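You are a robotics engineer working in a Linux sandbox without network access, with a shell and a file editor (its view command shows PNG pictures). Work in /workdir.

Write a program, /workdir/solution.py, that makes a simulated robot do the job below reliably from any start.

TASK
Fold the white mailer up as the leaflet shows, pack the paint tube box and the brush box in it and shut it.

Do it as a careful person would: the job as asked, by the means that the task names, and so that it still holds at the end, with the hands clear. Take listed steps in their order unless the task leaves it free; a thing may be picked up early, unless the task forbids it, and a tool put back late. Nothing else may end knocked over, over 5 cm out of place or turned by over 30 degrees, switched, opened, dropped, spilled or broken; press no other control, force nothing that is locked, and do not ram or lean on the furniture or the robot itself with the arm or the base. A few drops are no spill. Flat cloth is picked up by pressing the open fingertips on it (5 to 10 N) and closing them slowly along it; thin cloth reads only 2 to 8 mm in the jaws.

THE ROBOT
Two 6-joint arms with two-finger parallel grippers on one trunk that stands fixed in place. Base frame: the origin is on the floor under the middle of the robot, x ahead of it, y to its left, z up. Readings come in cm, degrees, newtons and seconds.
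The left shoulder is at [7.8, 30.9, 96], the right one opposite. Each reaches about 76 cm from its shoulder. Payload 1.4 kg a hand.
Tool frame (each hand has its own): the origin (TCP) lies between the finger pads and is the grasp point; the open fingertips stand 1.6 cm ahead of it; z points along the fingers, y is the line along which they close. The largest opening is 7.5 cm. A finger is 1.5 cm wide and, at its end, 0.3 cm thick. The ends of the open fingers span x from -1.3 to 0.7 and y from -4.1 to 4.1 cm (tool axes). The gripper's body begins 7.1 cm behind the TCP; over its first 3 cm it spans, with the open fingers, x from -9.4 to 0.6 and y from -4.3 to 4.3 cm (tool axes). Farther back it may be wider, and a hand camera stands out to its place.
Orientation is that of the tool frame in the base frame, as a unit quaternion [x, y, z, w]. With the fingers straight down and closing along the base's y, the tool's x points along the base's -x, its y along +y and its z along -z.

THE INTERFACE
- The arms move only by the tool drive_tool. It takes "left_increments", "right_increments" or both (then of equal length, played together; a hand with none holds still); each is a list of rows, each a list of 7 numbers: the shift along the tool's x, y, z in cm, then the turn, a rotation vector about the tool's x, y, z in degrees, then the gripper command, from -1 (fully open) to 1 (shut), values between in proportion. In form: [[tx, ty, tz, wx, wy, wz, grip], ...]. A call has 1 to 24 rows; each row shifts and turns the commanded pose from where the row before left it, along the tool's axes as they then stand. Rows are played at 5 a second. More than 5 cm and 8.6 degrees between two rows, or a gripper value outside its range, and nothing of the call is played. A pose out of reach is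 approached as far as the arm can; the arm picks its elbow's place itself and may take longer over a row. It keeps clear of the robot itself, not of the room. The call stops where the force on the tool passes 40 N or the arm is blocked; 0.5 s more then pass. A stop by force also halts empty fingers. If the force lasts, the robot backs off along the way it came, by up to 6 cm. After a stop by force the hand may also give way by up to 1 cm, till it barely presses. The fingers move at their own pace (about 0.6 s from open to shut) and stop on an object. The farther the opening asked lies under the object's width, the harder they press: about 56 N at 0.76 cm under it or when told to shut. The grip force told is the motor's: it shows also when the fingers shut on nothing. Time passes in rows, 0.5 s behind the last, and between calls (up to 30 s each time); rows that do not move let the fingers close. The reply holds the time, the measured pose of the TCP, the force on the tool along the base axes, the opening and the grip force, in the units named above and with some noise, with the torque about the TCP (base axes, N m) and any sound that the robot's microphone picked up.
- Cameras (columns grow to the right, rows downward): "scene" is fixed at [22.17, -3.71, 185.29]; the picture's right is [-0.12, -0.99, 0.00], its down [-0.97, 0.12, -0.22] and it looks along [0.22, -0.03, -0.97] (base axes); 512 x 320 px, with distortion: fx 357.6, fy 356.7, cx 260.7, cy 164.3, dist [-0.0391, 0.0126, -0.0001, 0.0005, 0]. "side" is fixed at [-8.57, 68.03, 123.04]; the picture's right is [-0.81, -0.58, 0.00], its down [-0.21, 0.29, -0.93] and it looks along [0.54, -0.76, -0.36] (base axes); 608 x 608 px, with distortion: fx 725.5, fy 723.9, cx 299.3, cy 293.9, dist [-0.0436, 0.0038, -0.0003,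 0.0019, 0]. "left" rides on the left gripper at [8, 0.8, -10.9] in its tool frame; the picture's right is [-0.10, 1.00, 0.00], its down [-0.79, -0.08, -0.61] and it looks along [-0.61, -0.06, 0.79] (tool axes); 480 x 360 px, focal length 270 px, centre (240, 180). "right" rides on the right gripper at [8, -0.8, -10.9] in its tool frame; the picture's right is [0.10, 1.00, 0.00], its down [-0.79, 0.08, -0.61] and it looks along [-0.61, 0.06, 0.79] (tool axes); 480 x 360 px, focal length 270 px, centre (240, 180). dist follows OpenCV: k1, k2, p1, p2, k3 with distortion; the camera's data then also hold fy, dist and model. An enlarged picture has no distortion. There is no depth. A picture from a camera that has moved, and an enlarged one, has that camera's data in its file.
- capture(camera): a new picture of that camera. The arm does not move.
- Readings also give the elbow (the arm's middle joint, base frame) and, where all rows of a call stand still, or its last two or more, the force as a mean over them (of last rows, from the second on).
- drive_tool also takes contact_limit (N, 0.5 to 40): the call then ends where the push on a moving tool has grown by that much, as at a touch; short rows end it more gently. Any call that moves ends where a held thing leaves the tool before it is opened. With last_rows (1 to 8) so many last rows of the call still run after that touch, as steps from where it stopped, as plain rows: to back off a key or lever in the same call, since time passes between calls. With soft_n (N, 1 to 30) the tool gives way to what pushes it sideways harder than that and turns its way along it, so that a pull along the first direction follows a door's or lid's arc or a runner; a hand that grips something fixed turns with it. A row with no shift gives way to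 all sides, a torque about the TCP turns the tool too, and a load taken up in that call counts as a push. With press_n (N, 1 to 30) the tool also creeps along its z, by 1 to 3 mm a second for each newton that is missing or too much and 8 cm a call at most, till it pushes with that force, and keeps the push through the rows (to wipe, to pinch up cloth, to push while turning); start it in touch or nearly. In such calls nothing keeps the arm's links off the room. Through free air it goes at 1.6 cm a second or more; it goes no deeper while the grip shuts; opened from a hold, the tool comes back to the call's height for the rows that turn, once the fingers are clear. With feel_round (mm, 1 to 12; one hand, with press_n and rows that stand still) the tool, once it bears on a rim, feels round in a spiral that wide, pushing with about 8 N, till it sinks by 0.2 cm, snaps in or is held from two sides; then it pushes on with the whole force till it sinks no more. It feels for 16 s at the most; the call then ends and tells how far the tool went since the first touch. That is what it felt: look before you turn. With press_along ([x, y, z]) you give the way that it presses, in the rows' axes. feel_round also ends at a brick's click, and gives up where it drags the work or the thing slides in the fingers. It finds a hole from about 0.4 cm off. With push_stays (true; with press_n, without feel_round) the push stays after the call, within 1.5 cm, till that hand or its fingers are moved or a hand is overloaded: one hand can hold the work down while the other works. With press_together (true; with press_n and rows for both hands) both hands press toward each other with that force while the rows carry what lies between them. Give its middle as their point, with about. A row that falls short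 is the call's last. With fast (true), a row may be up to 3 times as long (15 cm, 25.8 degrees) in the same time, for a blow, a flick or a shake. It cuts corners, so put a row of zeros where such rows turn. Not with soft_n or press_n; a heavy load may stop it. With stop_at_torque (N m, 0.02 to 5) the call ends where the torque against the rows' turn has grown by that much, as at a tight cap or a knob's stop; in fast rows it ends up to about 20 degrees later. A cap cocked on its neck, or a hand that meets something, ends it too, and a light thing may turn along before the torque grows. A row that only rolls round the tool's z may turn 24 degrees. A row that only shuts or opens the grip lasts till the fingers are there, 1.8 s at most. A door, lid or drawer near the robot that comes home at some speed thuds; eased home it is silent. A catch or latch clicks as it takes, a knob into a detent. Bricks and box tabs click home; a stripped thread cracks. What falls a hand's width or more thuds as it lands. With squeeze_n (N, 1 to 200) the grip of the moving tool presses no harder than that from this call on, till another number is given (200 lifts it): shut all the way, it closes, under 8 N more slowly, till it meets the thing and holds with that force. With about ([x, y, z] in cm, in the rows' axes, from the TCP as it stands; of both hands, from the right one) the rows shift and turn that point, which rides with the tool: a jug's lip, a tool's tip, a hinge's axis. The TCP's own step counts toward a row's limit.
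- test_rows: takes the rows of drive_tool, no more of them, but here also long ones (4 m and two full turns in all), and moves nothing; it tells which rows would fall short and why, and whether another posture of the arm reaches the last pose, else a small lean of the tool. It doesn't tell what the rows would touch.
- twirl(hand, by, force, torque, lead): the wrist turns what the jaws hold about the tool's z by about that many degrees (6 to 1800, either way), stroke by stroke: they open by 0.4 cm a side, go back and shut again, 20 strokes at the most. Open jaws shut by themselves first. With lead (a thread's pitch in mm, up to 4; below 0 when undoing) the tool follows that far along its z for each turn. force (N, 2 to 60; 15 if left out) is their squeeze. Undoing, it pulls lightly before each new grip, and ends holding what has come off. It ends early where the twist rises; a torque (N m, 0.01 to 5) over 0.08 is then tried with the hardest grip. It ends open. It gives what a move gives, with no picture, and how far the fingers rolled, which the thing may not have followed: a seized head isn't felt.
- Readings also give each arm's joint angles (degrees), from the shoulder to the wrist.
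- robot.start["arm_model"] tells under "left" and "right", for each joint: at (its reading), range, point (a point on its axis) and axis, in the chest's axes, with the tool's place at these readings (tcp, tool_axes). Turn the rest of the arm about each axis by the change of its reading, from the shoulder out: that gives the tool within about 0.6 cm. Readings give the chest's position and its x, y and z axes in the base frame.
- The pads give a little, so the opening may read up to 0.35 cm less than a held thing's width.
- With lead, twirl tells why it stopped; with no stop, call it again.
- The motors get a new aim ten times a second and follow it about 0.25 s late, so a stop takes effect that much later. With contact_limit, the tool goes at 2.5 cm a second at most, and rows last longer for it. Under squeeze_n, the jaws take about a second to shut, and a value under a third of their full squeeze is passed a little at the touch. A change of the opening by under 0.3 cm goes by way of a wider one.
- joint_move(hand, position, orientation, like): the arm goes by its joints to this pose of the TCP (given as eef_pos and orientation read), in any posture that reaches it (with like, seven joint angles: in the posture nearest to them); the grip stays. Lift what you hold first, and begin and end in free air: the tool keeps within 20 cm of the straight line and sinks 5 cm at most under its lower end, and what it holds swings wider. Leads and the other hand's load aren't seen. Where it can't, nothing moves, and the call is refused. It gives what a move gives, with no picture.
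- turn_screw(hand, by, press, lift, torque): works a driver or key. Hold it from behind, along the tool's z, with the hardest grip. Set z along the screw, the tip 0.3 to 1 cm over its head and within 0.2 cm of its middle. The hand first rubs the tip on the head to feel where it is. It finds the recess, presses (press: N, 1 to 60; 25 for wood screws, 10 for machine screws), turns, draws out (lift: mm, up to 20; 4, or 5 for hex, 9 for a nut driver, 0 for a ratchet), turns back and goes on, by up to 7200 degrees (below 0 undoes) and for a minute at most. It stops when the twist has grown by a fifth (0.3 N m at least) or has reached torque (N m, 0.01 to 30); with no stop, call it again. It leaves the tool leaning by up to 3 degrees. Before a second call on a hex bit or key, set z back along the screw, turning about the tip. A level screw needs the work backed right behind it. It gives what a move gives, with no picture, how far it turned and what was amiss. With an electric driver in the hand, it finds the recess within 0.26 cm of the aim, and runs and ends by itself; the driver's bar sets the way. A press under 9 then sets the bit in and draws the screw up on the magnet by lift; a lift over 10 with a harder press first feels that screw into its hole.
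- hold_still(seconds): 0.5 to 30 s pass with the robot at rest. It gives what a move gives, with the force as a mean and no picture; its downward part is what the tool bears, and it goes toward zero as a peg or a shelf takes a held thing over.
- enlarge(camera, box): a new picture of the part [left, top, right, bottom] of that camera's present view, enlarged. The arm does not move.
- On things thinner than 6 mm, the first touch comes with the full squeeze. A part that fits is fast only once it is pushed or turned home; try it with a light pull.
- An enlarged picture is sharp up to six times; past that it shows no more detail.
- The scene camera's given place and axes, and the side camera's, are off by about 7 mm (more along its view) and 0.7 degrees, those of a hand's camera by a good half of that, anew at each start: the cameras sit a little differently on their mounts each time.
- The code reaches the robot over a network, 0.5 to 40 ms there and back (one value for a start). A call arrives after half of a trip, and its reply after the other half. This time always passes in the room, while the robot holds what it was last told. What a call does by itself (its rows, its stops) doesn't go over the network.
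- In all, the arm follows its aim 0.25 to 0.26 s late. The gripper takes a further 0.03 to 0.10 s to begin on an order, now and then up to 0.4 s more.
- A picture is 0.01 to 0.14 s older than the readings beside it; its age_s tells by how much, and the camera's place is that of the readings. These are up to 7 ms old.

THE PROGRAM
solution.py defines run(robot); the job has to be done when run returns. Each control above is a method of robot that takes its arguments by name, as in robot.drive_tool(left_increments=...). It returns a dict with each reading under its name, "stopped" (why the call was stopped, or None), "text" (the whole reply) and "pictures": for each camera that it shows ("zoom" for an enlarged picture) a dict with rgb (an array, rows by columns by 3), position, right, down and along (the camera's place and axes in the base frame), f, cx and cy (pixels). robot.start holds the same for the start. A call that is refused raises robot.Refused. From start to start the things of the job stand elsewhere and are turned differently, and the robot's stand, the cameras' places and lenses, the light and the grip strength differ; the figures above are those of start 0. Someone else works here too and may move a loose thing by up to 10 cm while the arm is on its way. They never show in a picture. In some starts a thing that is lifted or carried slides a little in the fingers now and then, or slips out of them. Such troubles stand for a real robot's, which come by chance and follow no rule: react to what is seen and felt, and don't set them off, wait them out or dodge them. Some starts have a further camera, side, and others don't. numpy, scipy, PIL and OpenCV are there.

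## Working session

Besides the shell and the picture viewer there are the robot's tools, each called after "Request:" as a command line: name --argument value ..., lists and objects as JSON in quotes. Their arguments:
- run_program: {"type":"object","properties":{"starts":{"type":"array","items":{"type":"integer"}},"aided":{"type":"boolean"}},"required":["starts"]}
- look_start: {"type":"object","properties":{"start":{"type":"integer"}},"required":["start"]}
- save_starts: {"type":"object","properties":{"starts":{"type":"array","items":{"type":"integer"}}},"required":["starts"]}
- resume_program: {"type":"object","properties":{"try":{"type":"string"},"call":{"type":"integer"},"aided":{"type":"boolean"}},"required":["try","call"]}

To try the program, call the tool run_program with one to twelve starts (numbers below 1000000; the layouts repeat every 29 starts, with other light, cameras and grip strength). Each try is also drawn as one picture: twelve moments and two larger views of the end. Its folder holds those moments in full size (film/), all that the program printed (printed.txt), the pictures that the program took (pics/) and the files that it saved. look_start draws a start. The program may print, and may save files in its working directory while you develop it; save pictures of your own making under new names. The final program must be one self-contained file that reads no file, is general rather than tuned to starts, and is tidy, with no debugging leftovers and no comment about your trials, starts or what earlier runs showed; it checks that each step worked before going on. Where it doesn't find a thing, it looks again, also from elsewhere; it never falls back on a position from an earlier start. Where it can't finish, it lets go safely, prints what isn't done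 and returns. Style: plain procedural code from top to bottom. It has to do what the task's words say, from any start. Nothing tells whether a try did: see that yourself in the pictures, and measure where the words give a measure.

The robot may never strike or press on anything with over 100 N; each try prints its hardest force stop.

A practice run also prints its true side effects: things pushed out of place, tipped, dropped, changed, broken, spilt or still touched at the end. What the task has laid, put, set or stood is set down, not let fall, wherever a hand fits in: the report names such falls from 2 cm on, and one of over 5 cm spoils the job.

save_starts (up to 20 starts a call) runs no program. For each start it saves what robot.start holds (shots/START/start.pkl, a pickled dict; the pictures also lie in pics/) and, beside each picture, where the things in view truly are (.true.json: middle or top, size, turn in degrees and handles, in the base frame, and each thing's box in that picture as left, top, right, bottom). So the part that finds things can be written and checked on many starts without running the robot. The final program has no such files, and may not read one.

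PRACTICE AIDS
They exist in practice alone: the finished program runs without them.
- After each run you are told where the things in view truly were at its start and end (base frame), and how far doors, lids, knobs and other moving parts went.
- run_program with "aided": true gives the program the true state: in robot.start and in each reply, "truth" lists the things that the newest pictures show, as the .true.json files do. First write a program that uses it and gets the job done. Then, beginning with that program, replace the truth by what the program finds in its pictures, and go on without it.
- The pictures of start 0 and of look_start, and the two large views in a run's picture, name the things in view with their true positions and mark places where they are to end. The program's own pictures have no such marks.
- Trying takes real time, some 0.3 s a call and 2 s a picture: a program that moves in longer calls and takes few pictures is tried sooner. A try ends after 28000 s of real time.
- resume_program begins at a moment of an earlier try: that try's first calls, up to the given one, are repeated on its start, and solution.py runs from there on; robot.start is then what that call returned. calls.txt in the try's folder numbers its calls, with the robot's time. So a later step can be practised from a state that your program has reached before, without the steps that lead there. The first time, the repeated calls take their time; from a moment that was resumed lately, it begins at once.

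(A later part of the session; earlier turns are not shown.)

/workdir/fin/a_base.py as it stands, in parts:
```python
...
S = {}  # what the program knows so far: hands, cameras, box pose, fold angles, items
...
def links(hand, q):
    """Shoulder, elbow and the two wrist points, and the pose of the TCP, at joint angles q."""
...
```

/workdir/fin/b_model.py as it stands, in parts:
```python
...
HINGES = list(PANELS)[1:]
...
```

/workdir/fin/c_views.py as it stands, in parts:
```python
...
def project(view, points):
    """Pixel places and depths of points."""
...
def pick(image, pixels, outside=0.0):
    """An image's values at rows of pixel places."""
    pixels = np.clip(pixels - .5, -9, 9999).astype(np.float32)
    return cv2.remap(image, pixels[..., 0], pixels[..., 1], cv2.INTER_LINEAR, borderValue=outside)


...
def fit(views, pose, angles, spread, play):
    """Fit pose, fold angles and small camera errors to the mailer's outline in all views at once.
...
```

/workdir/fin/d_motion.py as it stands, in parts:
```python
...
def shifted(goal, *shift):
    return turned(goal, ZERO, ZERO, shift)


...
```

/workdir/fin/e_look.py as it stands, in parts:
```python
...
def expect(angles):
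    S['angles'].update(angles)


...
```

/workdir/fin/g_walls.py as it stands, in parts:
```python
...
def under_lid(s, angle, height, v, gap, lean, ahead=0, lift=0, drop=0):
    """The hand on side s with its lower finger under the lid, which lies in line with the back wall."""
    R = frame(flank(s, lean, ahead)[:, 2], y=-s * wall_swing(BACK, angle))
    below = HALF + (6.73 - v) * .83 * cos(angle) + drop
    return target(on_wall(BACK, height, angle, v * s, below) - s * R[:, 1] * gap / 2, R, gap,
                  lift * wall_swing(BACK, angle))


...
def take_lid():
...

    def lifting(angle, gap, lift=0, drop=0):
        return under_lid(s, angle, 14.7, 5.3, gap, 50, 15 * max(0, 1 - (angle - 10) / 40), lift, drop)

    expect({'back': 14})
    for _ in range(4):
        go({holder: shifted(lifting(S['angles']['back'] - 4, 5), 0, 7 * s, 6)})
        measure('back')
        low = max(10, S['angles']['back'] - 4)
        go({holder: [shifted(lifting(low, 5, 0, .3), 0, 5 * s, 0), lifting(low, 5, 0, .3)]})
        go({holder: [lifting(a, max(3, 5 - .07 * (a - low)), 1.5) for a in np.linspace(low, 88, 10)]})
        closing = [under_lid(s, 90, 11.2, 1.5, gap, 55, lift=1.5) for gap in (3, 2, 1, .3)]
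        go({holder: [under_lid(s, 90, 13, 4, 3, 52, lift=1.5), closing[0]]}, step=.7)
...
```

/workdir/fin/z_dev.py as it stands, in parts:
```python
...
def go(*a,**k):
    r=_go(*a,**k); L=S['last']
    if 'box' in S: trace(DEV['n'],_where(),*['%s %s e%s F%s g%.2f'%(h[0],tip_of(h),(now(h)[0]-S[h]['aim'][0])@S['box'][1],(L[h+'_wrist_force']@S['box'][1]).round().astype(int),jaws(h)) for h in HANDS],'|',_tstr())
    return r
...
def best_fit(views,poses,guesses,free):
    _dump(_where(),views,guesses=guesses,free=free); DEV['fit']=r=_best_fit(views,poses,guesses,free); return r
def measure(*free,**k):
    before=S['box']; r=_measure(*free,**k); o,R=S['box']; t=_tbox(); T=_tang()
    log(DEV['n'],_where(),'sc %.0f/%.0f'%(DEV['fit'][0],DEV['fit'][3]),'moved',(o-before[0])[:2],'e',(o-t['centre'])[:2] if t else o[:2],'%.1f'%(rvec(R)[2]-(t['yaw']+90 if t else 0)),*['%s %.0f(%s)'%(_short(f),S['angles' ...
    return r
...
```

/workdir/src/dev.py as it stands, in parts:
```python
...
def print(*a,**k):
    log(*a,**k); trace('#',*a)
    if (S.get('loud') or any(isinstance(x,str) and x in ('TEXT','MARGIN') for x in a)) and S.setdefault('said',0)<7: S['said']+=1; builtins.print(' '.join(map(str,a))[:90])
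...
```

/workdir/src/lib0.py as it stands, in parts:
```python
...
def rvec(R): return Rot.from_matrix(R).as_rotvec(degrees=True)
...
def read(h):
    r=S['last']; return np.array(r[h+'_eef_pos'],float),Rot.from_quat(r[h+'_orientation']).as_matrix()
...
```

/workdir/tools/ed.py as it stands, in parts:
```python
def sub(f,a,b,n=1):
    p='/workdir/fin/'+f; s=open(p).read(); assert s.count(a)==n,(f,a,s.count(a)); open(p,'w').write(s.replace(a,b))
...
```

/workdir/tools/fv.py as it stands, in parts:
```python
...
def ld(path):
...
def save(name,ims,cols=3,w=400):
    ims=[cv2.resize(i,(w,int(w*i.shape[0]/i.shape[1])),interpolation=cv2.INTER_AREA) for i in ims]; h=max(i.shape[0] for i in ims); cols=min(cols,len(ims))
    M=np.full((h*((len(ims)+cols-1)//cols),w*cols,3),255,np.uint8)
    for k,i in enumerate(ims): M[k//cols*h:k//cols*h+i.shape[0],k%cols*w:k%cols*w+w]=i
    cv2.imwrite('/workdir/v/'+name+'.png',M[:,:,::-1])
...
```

View /workdir/v/a.png

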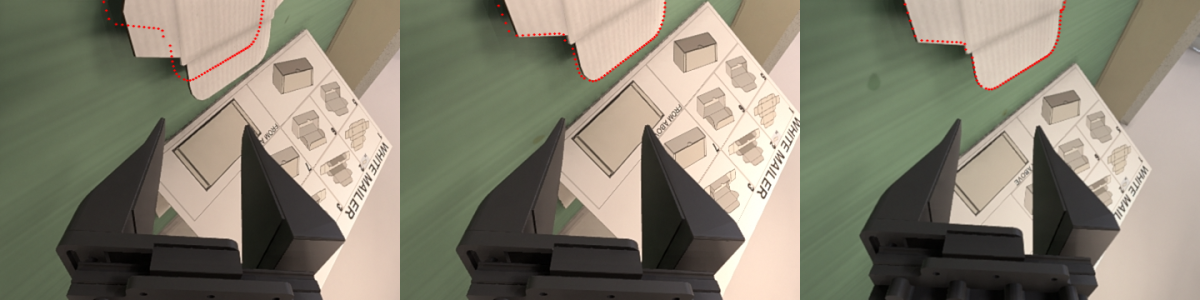

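```bash
cd /workdir; export OMP_NUM_THREADS=1; cat > /tmp/tl3.py <<'E'
import sys; runs=sys.argv[1:]; sys.argv=sys.argv[:1]
exec(open('/workdir/tools/fv.py').read())
for r in runs:
  for p in sorted(glob.glob(f'runs/{r}/d*.pkl')):
    if 'item' in p or 'calib' in p: continue
    D=ld(p)
    ang={**S['angles'],**D['T']}
    sc,pose,a2,bare=best_fit(D['views'],[S['box']],D['guesses'],D['free'])
    out=[]
    for h in HANDS:
        v=D['views'][1+HANDS.index(h)]
        _,_,(by,),m,b=fit([v],pose,ang,np.zeros(6+len(HINGES)),[[.7,.7,.7,3,3,3]])
        out+=[h[0],v['q'].round().astype(int),by[:3],by[3:],round(m),round(b)]
    print(p[17:-4].ljust(22),*out)
  print([S[h]['errors'] for h in HANDS])
E
python3 /tmp/tl3.py 069_start60 068_start60 | cut -c1-230
```

```text
d037_scoop13           l [  12   60   52   73   52 -107] [0.4 0.3 0.2] [ 0.5 -0.3 -0.2] 61 0 r [22 47 80 48 81 34] [ 0.1 -0.1  0. ] [ 0.2  0.2 -0.1] 34 0
d048_scoop33           l [  12   59   53   72   52 -106] [0.3 0.3 0.2] [ 0.3 -0.6 -0.2] 48 0 r [ 24  42 140 -63  84  69] [-0.1 -0.2 -0.4] [-0.2 -0.4  0.3] 13 6
d055_raise_back_off_table13 l [ 27  26 110  19  56 -60] [ 0.   0.7 -0.2] [-0.9  0.3  0.5] 54 0 r [ -1  42 130 -40  47  38] [-0.1 -0.  -0.1] [0.2 0.6 0.4] 17 5
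d063_take_lid10        l [ 28  37 114   4  56 -58] [0.2 0.5 0.5] [-0.1 -1.1  0.2] 34 0 r [ 4 67 44 39 43 27] [-1.5 -0.5 -1.2] [-0.2  2.6 -0.2] 24 0
d071_take_lid32        l [ 27  37 114   4  56 -58] [0.2 0.5 0.4] [-0.1 -0.6  0.1] 46 0 r [  2  56  56  61  35 -37] [-0.3 -0.   0.3] [ 0.3 -1.1 -0.5] 49 0
d075_take_lid10        l [ 27  37 114   4  56 -58] [0.3 0.6 0.5] [-0.5 -0.9  0.1] 45 0 r [ 4 69 43 37 43 33] [-0.4 -0.4  0.3] [ 0.2 -0.4 -0.3] 24 0
d083_take_lid32        l [ 27  37 115   4  56 -58] [0.3 0.5 0.4] [-0.2 -0.4  0.1] 40 0 r [  2  58  52  64  35 -39] [-0.3  0.   0.3] [ 0.3 -1.1 -0.5] 50 0
d087_take_lid10        l [ 27  37 115   4  56 -58] [0.3 0.6 0.5] [-0.5 -0.8  0.1] 40 0 r [ 4 71 39 40 43 31] [-0.5 -0.4  0.3] [ 0.2 -0.2 -0.2] 24 0
d095_take_lid32        l [ 27  37 115   4  56 -58] [0.3 0.5 0.4] [-0.1 -0.4  0.2] 39 0 r [  3  60  50  65  35 -39] [-0.3  0.   0.3] [ 0.3 -1.  -0.5] 50 0
d099_take_lid10        l [ 27  37 115   4  56 -58] [0.3 0.6 0.5] [-0.6 -0.8  0.2] 40 0 r [ 4 71 38 40 43 30] [-0.5 -0.4  0.2] [ 0.2 -0.2 -0.3] 24 0
d107_take_lid32        l [ 27  37 114   4  56 -58] [0.3 0.5 0.4] [-0.2 -0.4  0.1] 40 0 r [  3  59  51  64  35 -38] [-0.3  0.   0.3] [ 0.4 -1.1 -0.5] 50 0
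[array([-1.1,  1.6, -1.5,  4.6, -1.4,  2.1,  0.2, -0.2, -0.1, -0.4,  0.3, -0.1]), array([-0. ,  1. , -0.4,  3.5,  0.4, -5.4,  0.5,  0.1, -0.1, -0.3, -0.2, -0.4])]
d043_scoop13           l [ 26  34 101  21  56 -61] [-0.   0.3  0.1] [ 0.  -0.2  0.1] 60 0 r [11 47 79 53 82  1] [ 0.1  0.2 -0. ] [ 0.8 -0.1  0.5] 40 0
d047_scoop13           l [ 21  40  88  39  52 -80] [0.1 0.3 0.2] [ 0.2 -0.4 -0.3] 62 0 r [14 43 88 47 81 14] [ 0.1  0.  -0. ] [0.4 0.1 0. ] 35 0
d058_scoop33           l [ 21  40  88  39  52 -80] [0.2 0.5 0.1] [ 0.1 -0.4  0.1] 46 0 r [  8  40 143 -59  62  52] [ 0.  -0.2 -0.1] [-0.2 -0.3  0. ] 25 10
d065_raise_back_off_table13 l [ 26  27 110  19  55 -61] [ 0.1  0.6 -0.2] [-0.8  0.1  0.6] 55 0 r [ -1  41 130 -38  46  36] [-0.1 -0.1 -0.1] [0.2 0.2 0.3] 14 6
d073_take_lid10        l [ 28  37 115   3  57 -58] [0.5 0.7 0.5] [-0.2 -1.   0.5] 34 0 r [ 4 67 43 39 43 26] [-1.5 -0.7 -1.4] [-0.3  3.  -0.2] 26 0
d080_take_lid28        l [ 28  37 115   3  57 -58] [0.4 0.6 0.5] [-0.3 -0.5  0.5] 37 0 r [ 20  34  96  21  39 -53] [-0.1 -0.2 -0.1] [ 0.9 -0.3 -1. ] 52 0
d096_retake_lid11      l [ 17  36  87  47  49 -84] [0.2 0.5 0.1] [ 0.  -0.1  0.2] 70 0 r [  9  31 100  22  39 -53] [0.1 0.3 0. ] [ 0.5 -0.1 -0. ] 56 0
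d106_take_front16      l [ 43  24 126 -17  68 -60] [-0.1  0.4 -0.5] [-0.9 -1.4  0.2] 38 0 r [  8  32 101  22  40 -54] [0.1 0.1 0.8] [ 0.2 -1.7 -0.6] 54 0
d118_crease_front19    l [ 42  29 103  16  69 -61] [0.3 0.7 0. ] [-0.5  1.6 -0.1] 44 0 r [  7  31 101  22  40 -55] [-0.   0.4  0.6] [ 0.3 -1.5 -0.3] 50 0
d129_fold_ear8         l [ 22  37 102  22  45 -80] [-0.   0.4 -0.2] [-0.  -0.8 -0.2] 33 0 r [  7  32 101  23  39 -55] [-0.   0.3  0.7] [ 0.8 -1.4  0.1] 42 0
d142_fold_ear8         l [15 66 56 53 50 92] [-0.1  0.2 -0.1] [ 0.4 -1.1  0.3] 35 0 r [  6  35  95  29  38 -55] [-0.1  0.4  0.8] [ 1.1 -1.6  0. ] 45 0
d153_fold_ear8         l [15 68 51 57 50 92] [-0.   0.2  0.1] [ 0.2 -0.6  0.3] 36 0 r [  6  35  95  29  38 -55] [0.1 0.4 0.8] [ 1.5 -0.9 -0. ] 45 0
d167_fold_ear8         l [15 71 45 60 50 92] [-0.   0.2  0. ] [ 0.1 -0.8  0.4] 37 0 r [  5  35  95  29  38 -56] [0.  0.4 0.8] [ 1.2 -1.3  0. ] 41 0
d174_fold_side15       l [14 55 93  3 45 18] [0.3 0.2 0.1] [ 0.1 -0.3  0.9] 22 0 r [  5  30 103  23  39 -55] [0.2 0.2 0.6] [ 1.1  0.1 -0.5] 45 0
d193_change_hands8     l [ 47  45 104 -15 113  23] [ 0.1  0.7 -0.1] [-0.7  0.5 -0.2] 21 0 r [-21  16 115  54  44 -96] [ 0.3  0.5 -0.3] [ 1.7 -0.6 -0.1] 46 4
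d198_change_hands16    l [ 29  28 141 -33 116  27] [0.  0.4 0.1] [-1.3  0.3  0.1] 18 0 r [ 15  24 107  19  50 -46] [ 0.2 -0.2 -0.3] [ 0.2 -0.6  0.6] 37 5
d209_fold_ear8         l [ 29  29 141 -35 117  27] [-0.   0.4  0.1] [-1.3  0.2  0.1] 16 0 r [ 21  30 116   9  45 -68] [ 0.1  0.  -0.1] [-0.3 -0.5  0.5] 32 0
d224_fold_ear8         l [ 29  29 141 -35 117  26] [0.  0.6 0.2] [-1.2  0.1 -0. ] 12 0 r [12 63 63 51 48 98] [-0.2 -0.3 -0.5] [0.8 0.1 0.1] 39 0
d231_fold_side15       l [ 29  28 143 -35 115  25] [0.  0.8 0.2] [-0.9  0.6 -0.2] 20 0 r [12 51 98  1 43 26] [ 0.2 -0.3 -0.4] [ 0.4 -1.  -0.2] 24 0
d250_free_tray11       l [  9   6 134  -4  84  12] [ 0.1  0.2 -0.1] [-0.3  0.1  0.4] 8 0 r [ 22  14 122  -1  88  26] [-0.1 -0.1 -0.1] [-0.5 -0.1  1.2] 11 0
d259_pack10            l [ 38  34  93  28  76 -56] [0.2 0.6 0.1] [0.3 1.  0.1] 20 0 r [ 22  14 122  -1  88  26] [-0.1 -0.  -0.1] [-0.6  0.   0.2] 8 0
d266_pack17            l [ 17  20 111  31  70 -77] [0.1 0.4 0. ] [-0.3 -0.1 -0.1] 53 0 r [ 22  14 122  -2  88  26] [-0.1 -0.2 -0.1] [-0.2  0.4  1.1] 11 0
d275_pack10            l [ 17  20 110  31  70 -77] [0.  0.4 0.1] [ 0.1  0.1 -0.1] 52 0 r [ 38  34  88  38  72 -42] [ 0.1  0.  -0. ] [ 0.9  0.1 -0.1] 31 0
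d282_pack17            l [ 17  20 111  31  70 -77] [-0.   0.2 -0.2] [-0.4 -0.5  0.3] 54 0 r [ 17  18 107  41  67 -64] [-0.2  0.2 -0.1] [ 1.  -0.3  0.1] 50 0
d286_fold_wings8       l [ 26  35  70  57  62 -65] [ 0.1  0.3 -0.1] [-0.1 -0.4  1.5] 63 0 r [ -2  32  94  50  28 -85] [0.  0.  0.2] [ 1.2 -0.7 -0.2] 56 0
d292_fold_wings18      l [ 30  46  65  51  62 -60] [-0.   0.6  0.2] [-1.3 -0.8  1.2] 71 0 r [ -2  32  94  50  28 -85] [ 0.1 -0.   0.1] [ 0.9  0.1 -0.6] 70 0
d307_fold_wings21      l [ 30  45  66  51  61 -60] [ 0.2 -0.   0.2] [ 0.2 -0.2  0.2] 57 0 r [  0  37  95  45  25 -82] [0.1 0.2 0.2] [ 1.4 -0.2 -0.5] 38 0
d313_fold_wings8       l [  0  38  85  57  30 -98] [-0.4 -0.5 -0.1] [0.  0.1 0.2] 68 0 r [ 25  39  62  62  60 -53] [ 0.1  0.2 -0.2] [ 0.3  0.2 -0.1] 77 0
d319_fold_wings18      l [  0  38  85  57  30 -98] [-0.4 -0.3 -0. ] [ 0.2 -0.2  0.1] 74 0 r [ 29  43  70  47  61 -48] [ 0.2 -0.1  0.3] [-0.2 -0.4 -0.1] 60 0
d330_fold_wings21      l [  2  42  88  52  26 -96] [0.  0.1 0.1] [-0.9 -0.3 -0.7] 35 0 r [ 29  43  71  48  61 -49] [0.2 0.  0.1] [ 0.4  0.1 -0.1] 54 0
d337_fold_tuck3        l [  2  25 118  12  57   5] [0.1 0.4 0.2] [0.  0.2 0.3] 24 0 r [ 30  32  75  41  58 -39] [ 0.  -0.3 -0.1] [0.3 0.1 0.4] 45 0
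d345_fold_tuck16       l [  7  29 120   3  59  11] [0.2 0.3 0.4] [-0.7 -0.8  0.2] 40 0 r [ 51   2 150 -46 102 -61] [-0.1 -0.1 -0.5] [-0.8 -0.8  1. ] 67 0
d352_fork_upright_lid11 l [ 1 68 53 69 54 71] [0.3 0.1 0.2] [ 0.8 -0.3  0.1] 31 0 r [ 35  41  86  10  48 -18] [-0.3  0.1  0.4] [0.3 1.3 4.3] 20 0
d364_shut_lid4         l [ 7 61 71 53 53 79] [0.1 0.1 0.2] [ 0.5 -0.2 -0.4] 20 0 r [ 42  36 111 -21  61 -22] [ 0.3 -0.3  0.1] [-0.8 -1.3  1.2] 3 0
d375_shut_lid9         l [  -1   34   86   64   52 -105] [ 0.2  0.  -0.1] [-0.  -0.3 -0.4] 65 0 r [ 18  16 113  28  56 -51] [-0.1 -0.1  0.2] [ 0.5 -0.4  0.3] 61 0
[array([-0.7,  2.2, -1.9,  4.2, -1.4,  2.4,  0.1, -0.1,  0.3, -0.3,  0.3, -0.3]), array([ 0.1,  0.9, -0.4,  3.6,  0.5, -5.2,  0.6, -0. , -0.2, -0.3, -0.2, -0.4])]
```

```bash
cd /workdir; export OMP_NUM_THREADS=1; cat > /tmp/tl4.py <<'E'
import sys; sys.argv=sys.argv[:1]
exec(open('/workdir/tools/fv.py').read())
np.set_printoptions(precision=2)
for p in ['runs/068_start60/d073_take_lid10.pkl','runs/069_start60/d063_take_lid10.pkl','runs/069_start60/d075_take_lid10.pkl','runs/069_start32/d063_take_lid10.pkl']:
    D=ld(p); h=HANDS[::S['side']][0]; v=D['views'][1+HANDS.index(h)]
    print(v['on_tool'][0],rvec(v['on_tool'][1]),v['q'],S[h]['q'],v['age_s'],[x['age_s'] for x in D['views']], links(h,v['q'])[0].round(0).tolist())
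E
python3 /tmp/tl4.py; ls runs/069_start60/pics | sed -n 1,200p | tr '\n' ' ' | cut -c1-1500; python3 -c "
from PIL import Image
a=Image.open('runs/069_start60/film.png'); print(a.size); w,h=a.size; a.crop((0,int(h*.58),w,h)).resize((1100,int(1100*h*.42/w))).save('v/a.png')"
```

```text
[  8.01  -0.63 -12.42] [-30.57 -27.79  81.12] [ 3.86 67.39 43.22 39.23 43.36 26.1 ] [ 3.78 67.83 43.23 39.74 43.19 26.25] 0.022 [0.089, 0.044, 0.022] [[8.0, -30.0, 96.0], [32.0, -28.0, 106.0], [57.0, -27.0, 103.0], [61.0, -26.0, 97.0]]
[  7.99  -0.69 -12.41] [-30.57 -27.68  81.18] [ 3.94 66.94 43.68 38.84 43.48 26.59] [ 3.86 68.05 42.65 39.96 43.35 26.56] 0.043 [0.087, 0.032, 0.043] [[8.0, -30.0, 96.0], [32.0, -28.0, 106.0], [57.0, -26.0, 103.0], [61.0, -26.0, 97.0]]
[  7.94  -0.67 -12.36] [-30.64 -27.79  81.19] [ 3.7  69.   43.03 37.13 43.34 32.87] [ 3.69 69.55 42.87 37.2  43.44 32.85] 0.035 [0.068, 0.023, 0.035] [[8.0, -30.0, 96.0], [33.0, -28.0, 105.0], [57.0, -27.0, 102.0], [61.0, -26.0, 95.0]]
[  7.92  -0.73 -12.42] [-30.5  -27.77  81.24] [ 3.89 62.44 55.09 38.59 41.62 18.58] [ 3.75 63.27 54.02 38.73 41.46 18.64] 0.086 [0.07, 0.068, 0.086] [[8.0, -30.0, 96.0], [31.0, -28.0, 108.0], [56.0, -27.0, 102.0], [59.0, -26.0, 95.0]]
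000_left.json 000_left.png 000_right.json 000_right.png 000_scene.json 000_scene.png 000_side.json 000_side.png 004_zoom.json 004_zoom.png 005_left.json 005_left.png 006_right.json 006_right.png 008_left.json 008_left.png 009_right.json 009_right.png 012_left.json 012_left.png 013_right.json 013_right.png 015_left.json 015_left.png 026_left.json 026_left.png 029_right.json 029_right.png 040_right.json 040_right.png 043_zoom.json 043_zoom.png 044_left.json 044_left.png 045_right.json 045_right.png 057_zoom.json 057_zoom.png 058_left.json 058_left.png 059_right.json 059_right.png 065_zoom.json 065_zoom.png 066_left.json 066_left.png 067_right.json 067_right.png 075_zoom.json 075_zoom.png 076_left.json 076_left.png 077_right.json 077_right.png 085_zoom.json 085_zoom.png 086_left.json 086_left.png 087_right.json 087_right.png 089_zoom.json 089_zoom.png 090_left.json 090_left.png 091_right.json 091_right.png 099_zoom.json 099_zoom.png 100_left.json 100_left.png 101_right.json 101_right.png 104_zoom.json 104_zoom.png 105_left.json 105_left.png 106_right.json 106_right.png 114_zoom.json 114_zoom.png 115_left.json 115_left.png 116_right.json 116_right.png 118_zoom.json 118_zoom.png 119_left.json 119_left.png 120_right.json 120_right.png 127_zoom.json 127_zoom.png 128_left.json 128_left.png 129_right.json 129_right.png 
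(1280, 1000)
```

View /workdir/v/a.png

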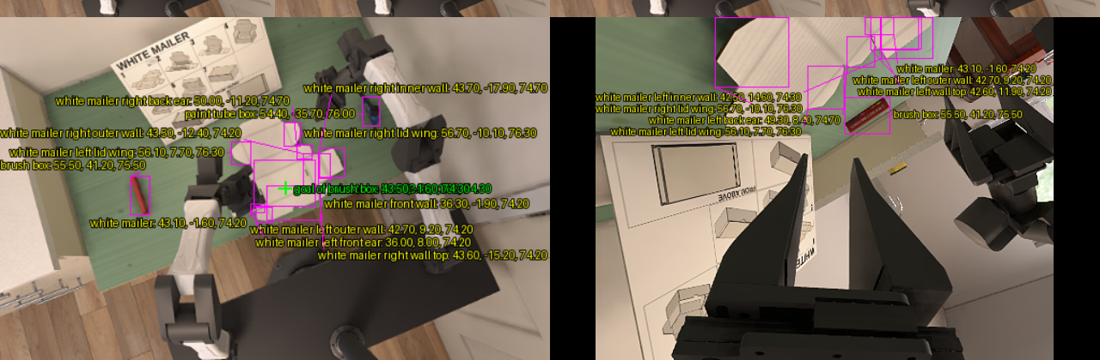

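```bash
cd /workdir; export OMP_NUM_THREADS=1; cat > /tmp/tl5.py <<'E'
import sys; sys.argv=sys.argv[:1]
exec(open('/workdir/tools/fv.py').read())
ims=[]
X,Y=np.meshgrid(np.arange(85,50,-.1),np.arange(12,-23,-.1),indexing='ij'); P=np.dstack([X,Y,74+0*X])
for p in ['runs/069_start60/d063_take_lid10.pkl','runs/069_start60/d075_take_lid10.pkl','runs/069_start60/d071_take_lid32.pkl']:
    D=ld(p); v=D['views'][2]
    px,d=project(v,P); im=pick(v['rgb'],px); im[::50]=255; im[:,::50]=255; ims.append(im)
save('a',ims,w=350)
E
python3 /tmp/tl5.py
```

```text
(no output)
```

View /workdir/v/a.png

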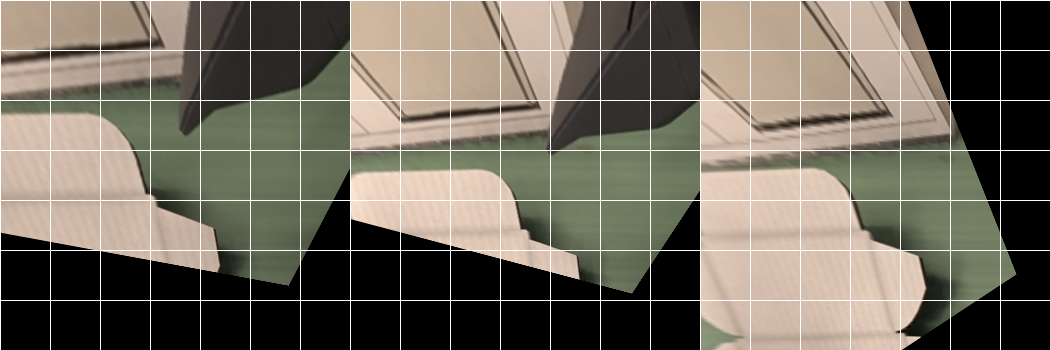

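```bash
cd /workdir; python3 -c "
from PIL import Image
M=Image.new('RGB',(1200,400))
for k,n in enumerate(['08_101s','09_124s','07_89s']):
    a=Image.open('runs/069_start60/film/%s.png'%n); M.paste(a.crop((260,30,420,190)).resize((400,400),Image.BICUBIC),(400*k,0))
M.save('v/a.png')"; sed -n 76,78p runs/069_start60/calls.txt; sed -n 88,91p runs/069_start60/calls.txt
```

```text
76 101.3 s drive_tool
77 106.3 s drive_tool
78 108.7 s drive_tool
88 118.7 s drive_tool
89 123.7 s drive_tool
90 126.0 s drive_tool
91 128.1 s drive_tool
```

View /workdir/v/a.png

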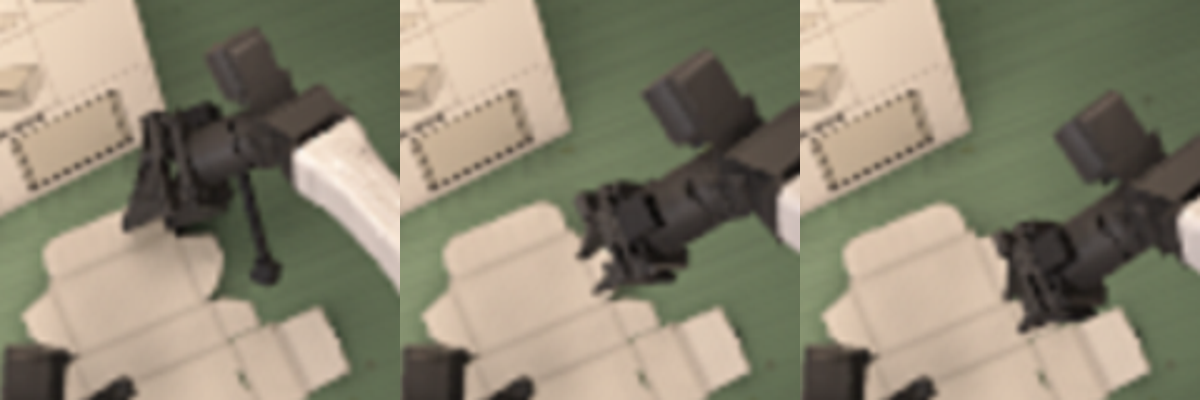

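```bash
cd /workdir; cat > /tmp/e.py <<'E'
exec(open('/workdir/tools/ed.py').read())
sub('g_walls',"""    def lifting(angle, gap, lift=0, drop=0):
        return under_lid(s, angle, 14.7, 5.3, gap, 50, 15 * max(0, 1 - (angle - 10) / 40), lift, drop)

    expect({'back': 14})
    for _ in range(4):
        go({holder: shifted(lifting(S['angles']['back'] - 4, 5), 0, 7 * s, 6)})
        measure('back')
        low = max(10, S['angles']['back'] - 4)
        go({holder: [shifted(lifting(low, 5, 0, .3), 0, 5 * s, 0), lifting(low, 5, 0, .3)]})
        go({holder: [lifting(a, max(3, 5 - .07 * (a - low)), 1.5) for a in np.linspace(low, 88, 10)]})
""","""    def lifting(angle, v=5.3, gap=5, lift=0, drop=0):
        return under_lid(s, angle, 14.7, v, gap, 50, 15 * max(0, 1 - (angle - 10) / 40), lift, drop)

    expect({'back': 14})
    for v in (4.2, 3.6, 3.2, 3.6):
        go({holder: shifted(lifting(S['angles']['back'] - 4), 0, 7 * s, 6)}, hold=3)
        measure('back')
        low = max(10, S['angles']['back'] - 4)
        go({holder: [shifted(lifting(low, drop=.3), 0, 5 * s, 0), lifting(low, drop=.3)]})
        go({holder: [lifting(a, v, max(3, 5 - .035 * (a - low)), 1.5) for a in np.linspace(low + 5, 88, 10)]})
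""",1)
E
cat tools/ed.py; python3 /tmp/e.py; grep -n "fold_flap\|insist\|fold_wings\|MISSED" runs/069_start33/trace.txt | awk -F: '$1>0' | grep -B14 -A3 MISSED | cut -c1-250;  echo; grep -n "fold_flap\|insist\|fold_ear\|MISSED" runs/069_start47/trace.txt | grep -B12 -A3 MISSED | cut -c1-250
```

```text
def sub(f,a,b,n=1):
    p='/workdir/fin/'+f; s=open(p).read(); assert s.count(a)==n,(f,a,s.count(a)); open(p,'w').write(s.replace(a,b))
def between(f,a,b,new):
    p='/workdir/fin/'+f; s=open(p).read(); i=s.index(a); j=s.index(b,i) if b else len(s); open(p,'w').write(s[:i]+new+s[j:])
233:264 fold_flap:20 l [ 5.2  1.  11.8] e[-0.3 -0.  -0.2] F[-1  1 11] g0.24 r [ 4.  -9.   9.2] e[ 0.8 -0.2 -0.3] F[ 3 -4 -1] g0.04 | back=85 Lbe=89 Ltop=83 Rbe=89 Rfe=89 Rin=98 Rout=89 Rtop=81 Rwing=17 @37.7 0.6 y-6 t0
234:265 insist:11 l [ 5.2  1.  11.8] e[-0.4 -0.  -0.2] F[-1  1 11] g0.24 r [ 3.7 -8.9  9.2] e[ 0.5 -0.1 -0.3] F[ 4 -4  0] g0.04 | back=85 Lbe=89 Ltop=83 Rbe=89 Rfe=89 Rin=98 Rout=89 Rtop=81 Rwing=21 @37.7 0.7 y-6 t0
235:266 insist:11 l [ 5.1  1.  11.8] e[-0.4  0.  -0.2] F[ 0  2 12] g0.24 r [ 3.8 -8.9  9.2] e[ 0.5 -0.1 -0.3] F[ 4 -3 -2] g0.04 | back=85 Lbe=89 Ltop=83 Rbe=89 Rfe=89 Rin=98 Rout=89 Rtop=81 Rwing=21 @37.7 0.7 y-6 t0
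236:267 fold_flap:24 l [ 4.9  1.  11.8] e[-0.6  0.  -0.2] F[-1  1 12] g0.25 r [ 5.9 -8.4  9.2] e[ 0.6  0.2 -0.1] F[ 2 -1 -1] g4.40 | back=86 Lbe=89 Ltop=83 Rbe=89 Rfe=89 Rin=98 Rout=89 Rtop=81 Rwing=24 @37.4 0.8 y-7 t0
237:268 insist:11 l [ 4.9  1.  11.8] e[-0.6 -0.  -0.2] F[ 0  1 12] g0.25 r [ 5.8 -8.4  9.3] e[ 0.5  0.1 -0. ] F[ 4  0 -1] g4.38 | back=86 Lbe=89 Ltop=83 Rbe=89 Rfe=89 Rin=98 Rout=89 Rtop=81 Rwing=25 @37.4 0.8 y-7 t0
238:269 insist:11 l [ 4.9  1.  11.8] e[-0.6  0.  -0.2] F[ 1  2 12] g0.25 r [ 5.8 -8.5  9.2] e[ 0.5  0.1 -0.1] F[ 3 -1 -2] g4.37 | back=86 Lbe=89 Ltop=83 Rbe=89 Rfe=89 Rin=98 Rout=89 Rtop=81 Rwing=26 @37.4 0.8 y-7 t0
239:270 fold_flap:27 l [ 4.9  1.  11.8] e[-0.6  0.  -0.3] F[ 0  2 11] g0.25 r [ 6.1 -7.9  9.2] e[ 1.1 -0.2 -0.1] F[ 2 -4  0] g4.23 | back=86 Lbe=89 Ltop=83 Rbe=89 Rfe=89 Rin=98 Rout=89 Rtop=81 Rwing=20 @37.4 0.8 y-7 t0
240:271 insist:11 l [ 4.9  1.  11.8] e[-0.6  0.  -0.2] F[-2  1 12] g0.25 r [ 6.  -7.9  9.2] e[ 1.  -0.2 -0.1] F[ 5 -2 -2] g4.20 | back=86 Lbe=89 Ltop=83 Rbe=89 Rfe=89 Rin=98 Rout=89 Rtop=81 Rwing=21 @37.4 0.8 y-7 t0
241:272 insist:11 l [ 4.9  1.  11.8] e[-0.6  0.  -0.2] F[ 0  2 12] g0.25 r [ 5.9 -7.8  9.3] e[ 1.  -0.2 -0.1] F[ 5 -4 -1] g4.20 | back=86 Lbe=89 Ltop=83 Rbe=89 Rfe=89 Rin=98 Rout=89 Rtop=81 Rwing=22 @37.4 0.8 y-7 t0
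242:273 fold_flap:27 l [ 4.8  1.1 11.8] e[-0.7  0.1 -0.2] F[ 0  4 11] g0.25 r [ 6.1 -7.2  9.3] e[ 1.4 -0.7 -0.1] F[ 1 -8  1] g4.02 | back=86 Lbe=89 Ltop=83 Rbe=89 Rfe=89 Rin=98 Rout=89 Rtop=81 Rwing=25 @37.3 0.9 y-7 t0
243:274 insist:11 l [ 4.8  1.1 11.8] e[-0.7  0.1 -0.2] F[ 0  2 13] g0.25 r [ 6.1 -7.1  9.3] e[ 1.4 -0.7 -0.1] F[ 4 -7  0] g4.01 | back=86 Lbe=89 Ltop=83 lid=-2 Rbe=89 Rfe=89 Rin=98 Rout=89 Rtop=81 Rwing=25 @37.3 0.9 y-6 t0
244:275 insist:11 l [ 4.8  1.1 11.8] e[-0.8  0.1 -0.2] F[-1  3 13] g0.25 r [ 6.  -7.1  9.3] e[ 1.3 -0.6 -0.1] F[ 5 -8  1] g4.00 | back=86 Lbe=89 Ltop=83 lid=-2 Rbe=89 Rfe=89 Rin=98 Rout=89 Rtop=81 Rwing=25 @37.3 0.9 y-6 t0
245:276 fold_flap:29 l [ 4.7  1.3 11.7] e[-0.9  0.3 -0.3] F[ 1  2 12] g0.24 r [ 5.1 -4.7  9.1] e[ 0.2 -0.  -0.2] F[-1 -1  0] g0.00 | back=86 Lbe=89 Ltop=83 Rbe=89 Rfe=89 Rin=98 Rout=89 Rtop=81 Rwing=14 @37.1 1.1 y-6 t1
246:277 fold_flap:32 l [ 4.2  1.1 11.7] e[-1.3  0.1 -0.3] F[1 1 9] g0.24 r [  5.  -14.6  11.3] e[-0.   0.2 -0.2] F[-2  1  0] g4.41 | back=87 Lbe=89 Lin=96 Lout=89 Ltop=83 Rbe=89 Rout=89 Rtop=81 Rwing=14 @36.2 0.8 y-6 t4
247:# 277 FLAP MISSED fold_wings:20
248:# 280 fold_wings:21 sc 218/0 moved [-1.9  0.5] e [-0.  0.] -0.0 Rwing 17(14) lid -1(-1) | back=87 Lbe=89 Lin=96 Lout=89 Ltop=83 Rbe=89 Rout=89 Rtop=81 Rwing=14 @36.2 0.8 y-6 t4
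249:# 283 fold_wings:18 sc 200/0 moved [ 0. -0.] e [-0. -0.] -0.0 lid -1(-1) back 85(87) Rwing 16(14) | back=87 Lbe=89 Lin=96 Lout=89 Ltop=83 Rbe=89 Rout=89 Rtop=81 Rwing=14 @36.2 0.8 y-6 t4
250:284 fold_flap:19 l [ 6.1  1.1 11.7] e[-1.3  0.  -0.3] F[2 1 9] g0.24 r [ 7.1 -9.5  8.8] e[-0.2  0.4 -0.1] F[ 1 -1  0] g0.03 | back=87 Lbe=89 Ltop=83 Rbe=89 Rfe=89 Rin=98 Rout=89 Rtop=81 Rwing=14 @36.2 0.8 y-6 t5

159:182 insist:11 l [3.2 9.8 3.1] e[0.5 0.2 0.2] F[3 3 1] g0.01 r [ 0.9 -8.5  1.5] e[-0.3 -0.9 -0.4] F[-1 -2 12] g0.89 | Lbe=4 Lfe=93 Lin=6 Lout=4 Ltop=19 Rbe=89 Rfe=89 Rin=97 Rout=90 Rtop=83 @40.8 -10.0 y-7 t1
160:183 fold_flap:24 l [5.2 9.3 2.9] e[ 0.4 -0.   0.2] F[0 1 1] g4.42 r [ 0.9 -8.5  1.4] e[-0.3 -0.8 -0.4] F[-2 -1 12] g0.89 | back=88 front=84 Lbe=16 Ltop=12 Rbe=89 Rfe=89 Rin=97 Rout=90 Rtop=83 @40.7 -9.9 y-6 t2
161:184 insist:11 l [5.2 9.2 2.9] e[ 0.5 -0.1  0.3] F[4 1 1] g4.42 r [ 0.9 -8.5  1.4] e[-0.3 -0.8 -0.4] F[-2 -2 13] g0.89 | back=88 front=84 Lbe=17 Ltop=12 Rbe=89 Rfe=89 Rin=97 Rout=90 Rtop=83 @40.8 -9.9 y-6 t1
162:185 insist:11 l [5.1 9.2 3.1] e[ 0.4 -0.1  0.5] F[ 4  1 -2] g4.42 r [ 0.9 -8.5  1.4] e[-0.3 -0.8 -0.4] F[-2 -3 11] g0.89 | back=88 front=84 Lbe=19 Ltop=12 Rbe=90 Rfe=90 Rin=97 Rout=90 Rtop=83 @40.8 -9.9 y-6 t2
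163:186 fold_flap:27 l [5.4 8.7 2.9] e[1.  0.3 0.3] F[4 3 0] g4.28 r [ 0.9 -8.5  1.4] e[-0.3 -0.8 -0.4] F[-1 -2 12] g0.89 | back=88 front=84 Lbe=13 Ltop=12 Rbe=89 Rfe=89 Rin=97 Rout=90 Rtop=84 @40.8 -9.9 y-7 t2
164:187 insist:11 l [5.3 8.6 3. ] e[0.9 0.2 0.4] F[5 2 0] g4.27 r [ 0.9 -8.5  1.4] e[-0.3 -0.8 -0.4] F[-2 -2 13] g0.89 | back=88 front=84 Lbe=13 Ltop=12 Rbe=89 Rfe=89 Rin=97 Rout=90 Rtop=84 @40.8 -9.9 y-7 t2
165:188 insist:11 l [5.2 8.6 3.1] e[0.8 0.2 0.5] F[ 8  2 -1] g4.21 r [ 0.9 -8.5  1.4] e[-0.3 -0.8 -0.4] F[-3 -2 13] g0.89 | back=89 front=84 Lbe=15 Ltop=12 Rbe=90 Rfe=90 Rin=97 Rout=90 Rtop=84 @40.8 -9.9 y-7 t2
166:189 fold_flap:27 l [5.5 8.  2.9] e[1.4 0.8 0.2] F[1 3 1] g3.93 r [ 0.9 -8.5  1.4] e[-0.3 -0.9 -0.4] F[-1 -2 12] g0.88 | back=89 front=84 Lbe=9 Ltop=12 Rbe=89 Rfe=89 Rin=97 Rout=90 Rtop=84 @40.9 -10.0 y-7 t2
167:190 insist:11 l [5.4 8.  3. ] e[1.2 0.8 0.3] F[3 5 0] g3.92 r [ 0.9 -8.5  1.4] e[-0.2 -0.9 -0.4] F[-2 -3 13] g0.88 | back=89 front=84 Lbe=9 Ltop=12 Rbe=90 Rfe=90 Rin=97 Rout=90 Rtop=84 @40.9 -10.0 y-7 t2
168:191 insist:11 l [5.2 7.9 2.7] e[1.1 0.7 0.1] F[4 6 2] g3.91 r [ 0.9 -8.6  1.4] e[-0.2 -0.9 -0.4] F[-4 -2 15] g0.88 | back=90 front=84 Lbe=9 Ltop=12 Rbe=89 Rfe=89 Rin=97 Rout=90 Rtop=84 @40.8 -10.0 y-7 t2
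169:192 fold_flap:29 l [4.7 5.9 2.6] e[ 0.4  0.5 -0.1] F[-1  0  0] g0.00 r [ 0.9 -8.5  1.4] e[-0.2 -0.9 -0.4] F[-1 -1 10] g0.88 | back=92 Lbe=9 Lfe=93 Ltop=10 Rbe=89 Rfe=89 Rin=97 Rout=90 Rtop=84 @41.0 -10.0 y-8 t2
170:193 fold_flap:32 l [ 4.6 14.4  6. ] e[-0.1  0.1 -0.3] F[ 0  0 -1] g4.38 r [ 0.8 -8.   1.4] e[-0.4 -0.3 -0.4] F[-1 -2  9] g0.88 | back=92 front=84 Lbe=8 Ltop=10 Rbe=89 Rfe=89 Rin=97 Rout=90 Rtop=84 @40.8 -9.3 y-7 t3
171:# 193 FLAP MISSED fold_ear:6
172:# 196 fold_ear:8 sc 124/0 moved [-0.7  0.8] e [0.1 0.4] 0.2 Lbe 8(8) front 88(84) back 90(92) | back=92 front=84 Lbe=8 Ltop=10 Rbe=89 Rfe=89 Rin=97 Rout=90 Rtop=84 @40.8 -9.3 y-7 t3
173:197 fold_flap:19 l [ 6.3 10.5  2.3] e[-0.1 -0.1 -0.2] F[-2  1  0] g0.03 r [ 1.  -8.7  1.4] e[-0.4 -0.3 -0.4] F[ 0 -1  9] g0.88 | back=92 Lbe=8 Ltop=10 Rbe=89 Rfe=89 Rin=97 Rout=90 Rtop=84 @40.9 -9.3 y-8 t3
174:198 fold_flap:20 l [ 4.2 10.2  3. ] e[1.8 0.6 0.6] F[4 3 0] g0.03 r [ 1.  -8.8  1.4] e[-0.4 -0.4 -0.4] F[-1 -1 14] g0.92 | Lbe=8 Lfe=92 Lin=4 Ltop=15 Rbe=89 Rfe=89 Rin=97 Rout=90 Rtop=84 @40.4 -9.4 y-4 t2Traceback (most recent call last):
  File "/tmp/e.py", line 2, in <module>
    sub('g_walls',"""    def lifting(angle, gap, lift=0, drop=0):
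    ~~~^^^^^^^^^^^^^^^^^^^^^^^^^^^^^^^^^^^^^^^^^^^^^^^^^^^^^^^^^^
            return under_lid(s, angle, 14.7, 5.3, gap, 50, 15 * max(0, 1 - (angle - 10) / 40), lift, drop)
            ^^^^^^^^^^^^^^^^^^^^^^^^^^^^^^^^^^^^^^^^^^^^^^^^^^^^^^^^^^^^^^^^^^^^^^^^^^^^^^^^^^^^^^^^^^^^^^
    ...<17 lines>...
            go({holder: [lifting(a, v, max(3, 5 - .035 * (a - low)), 1.5) for a in np.linspace(low + 5, 88, 10)]})
            ^^^^^^^^^^^^^^^^^^^^^^^^^^^^^^^^^^^^^^^^^^^^^^^^^^^^^^^^^^^^^^^^^^^^^^^^^^^^^^^^^^^^^^^^^^^^^^^^^^^^^^
    """,1)
    ^^^^^^
  File "<string>", line 2, in sub
FileNotFoundError: [Errno 2] No such file or directory: '/workdir/fin/g_walls'
```

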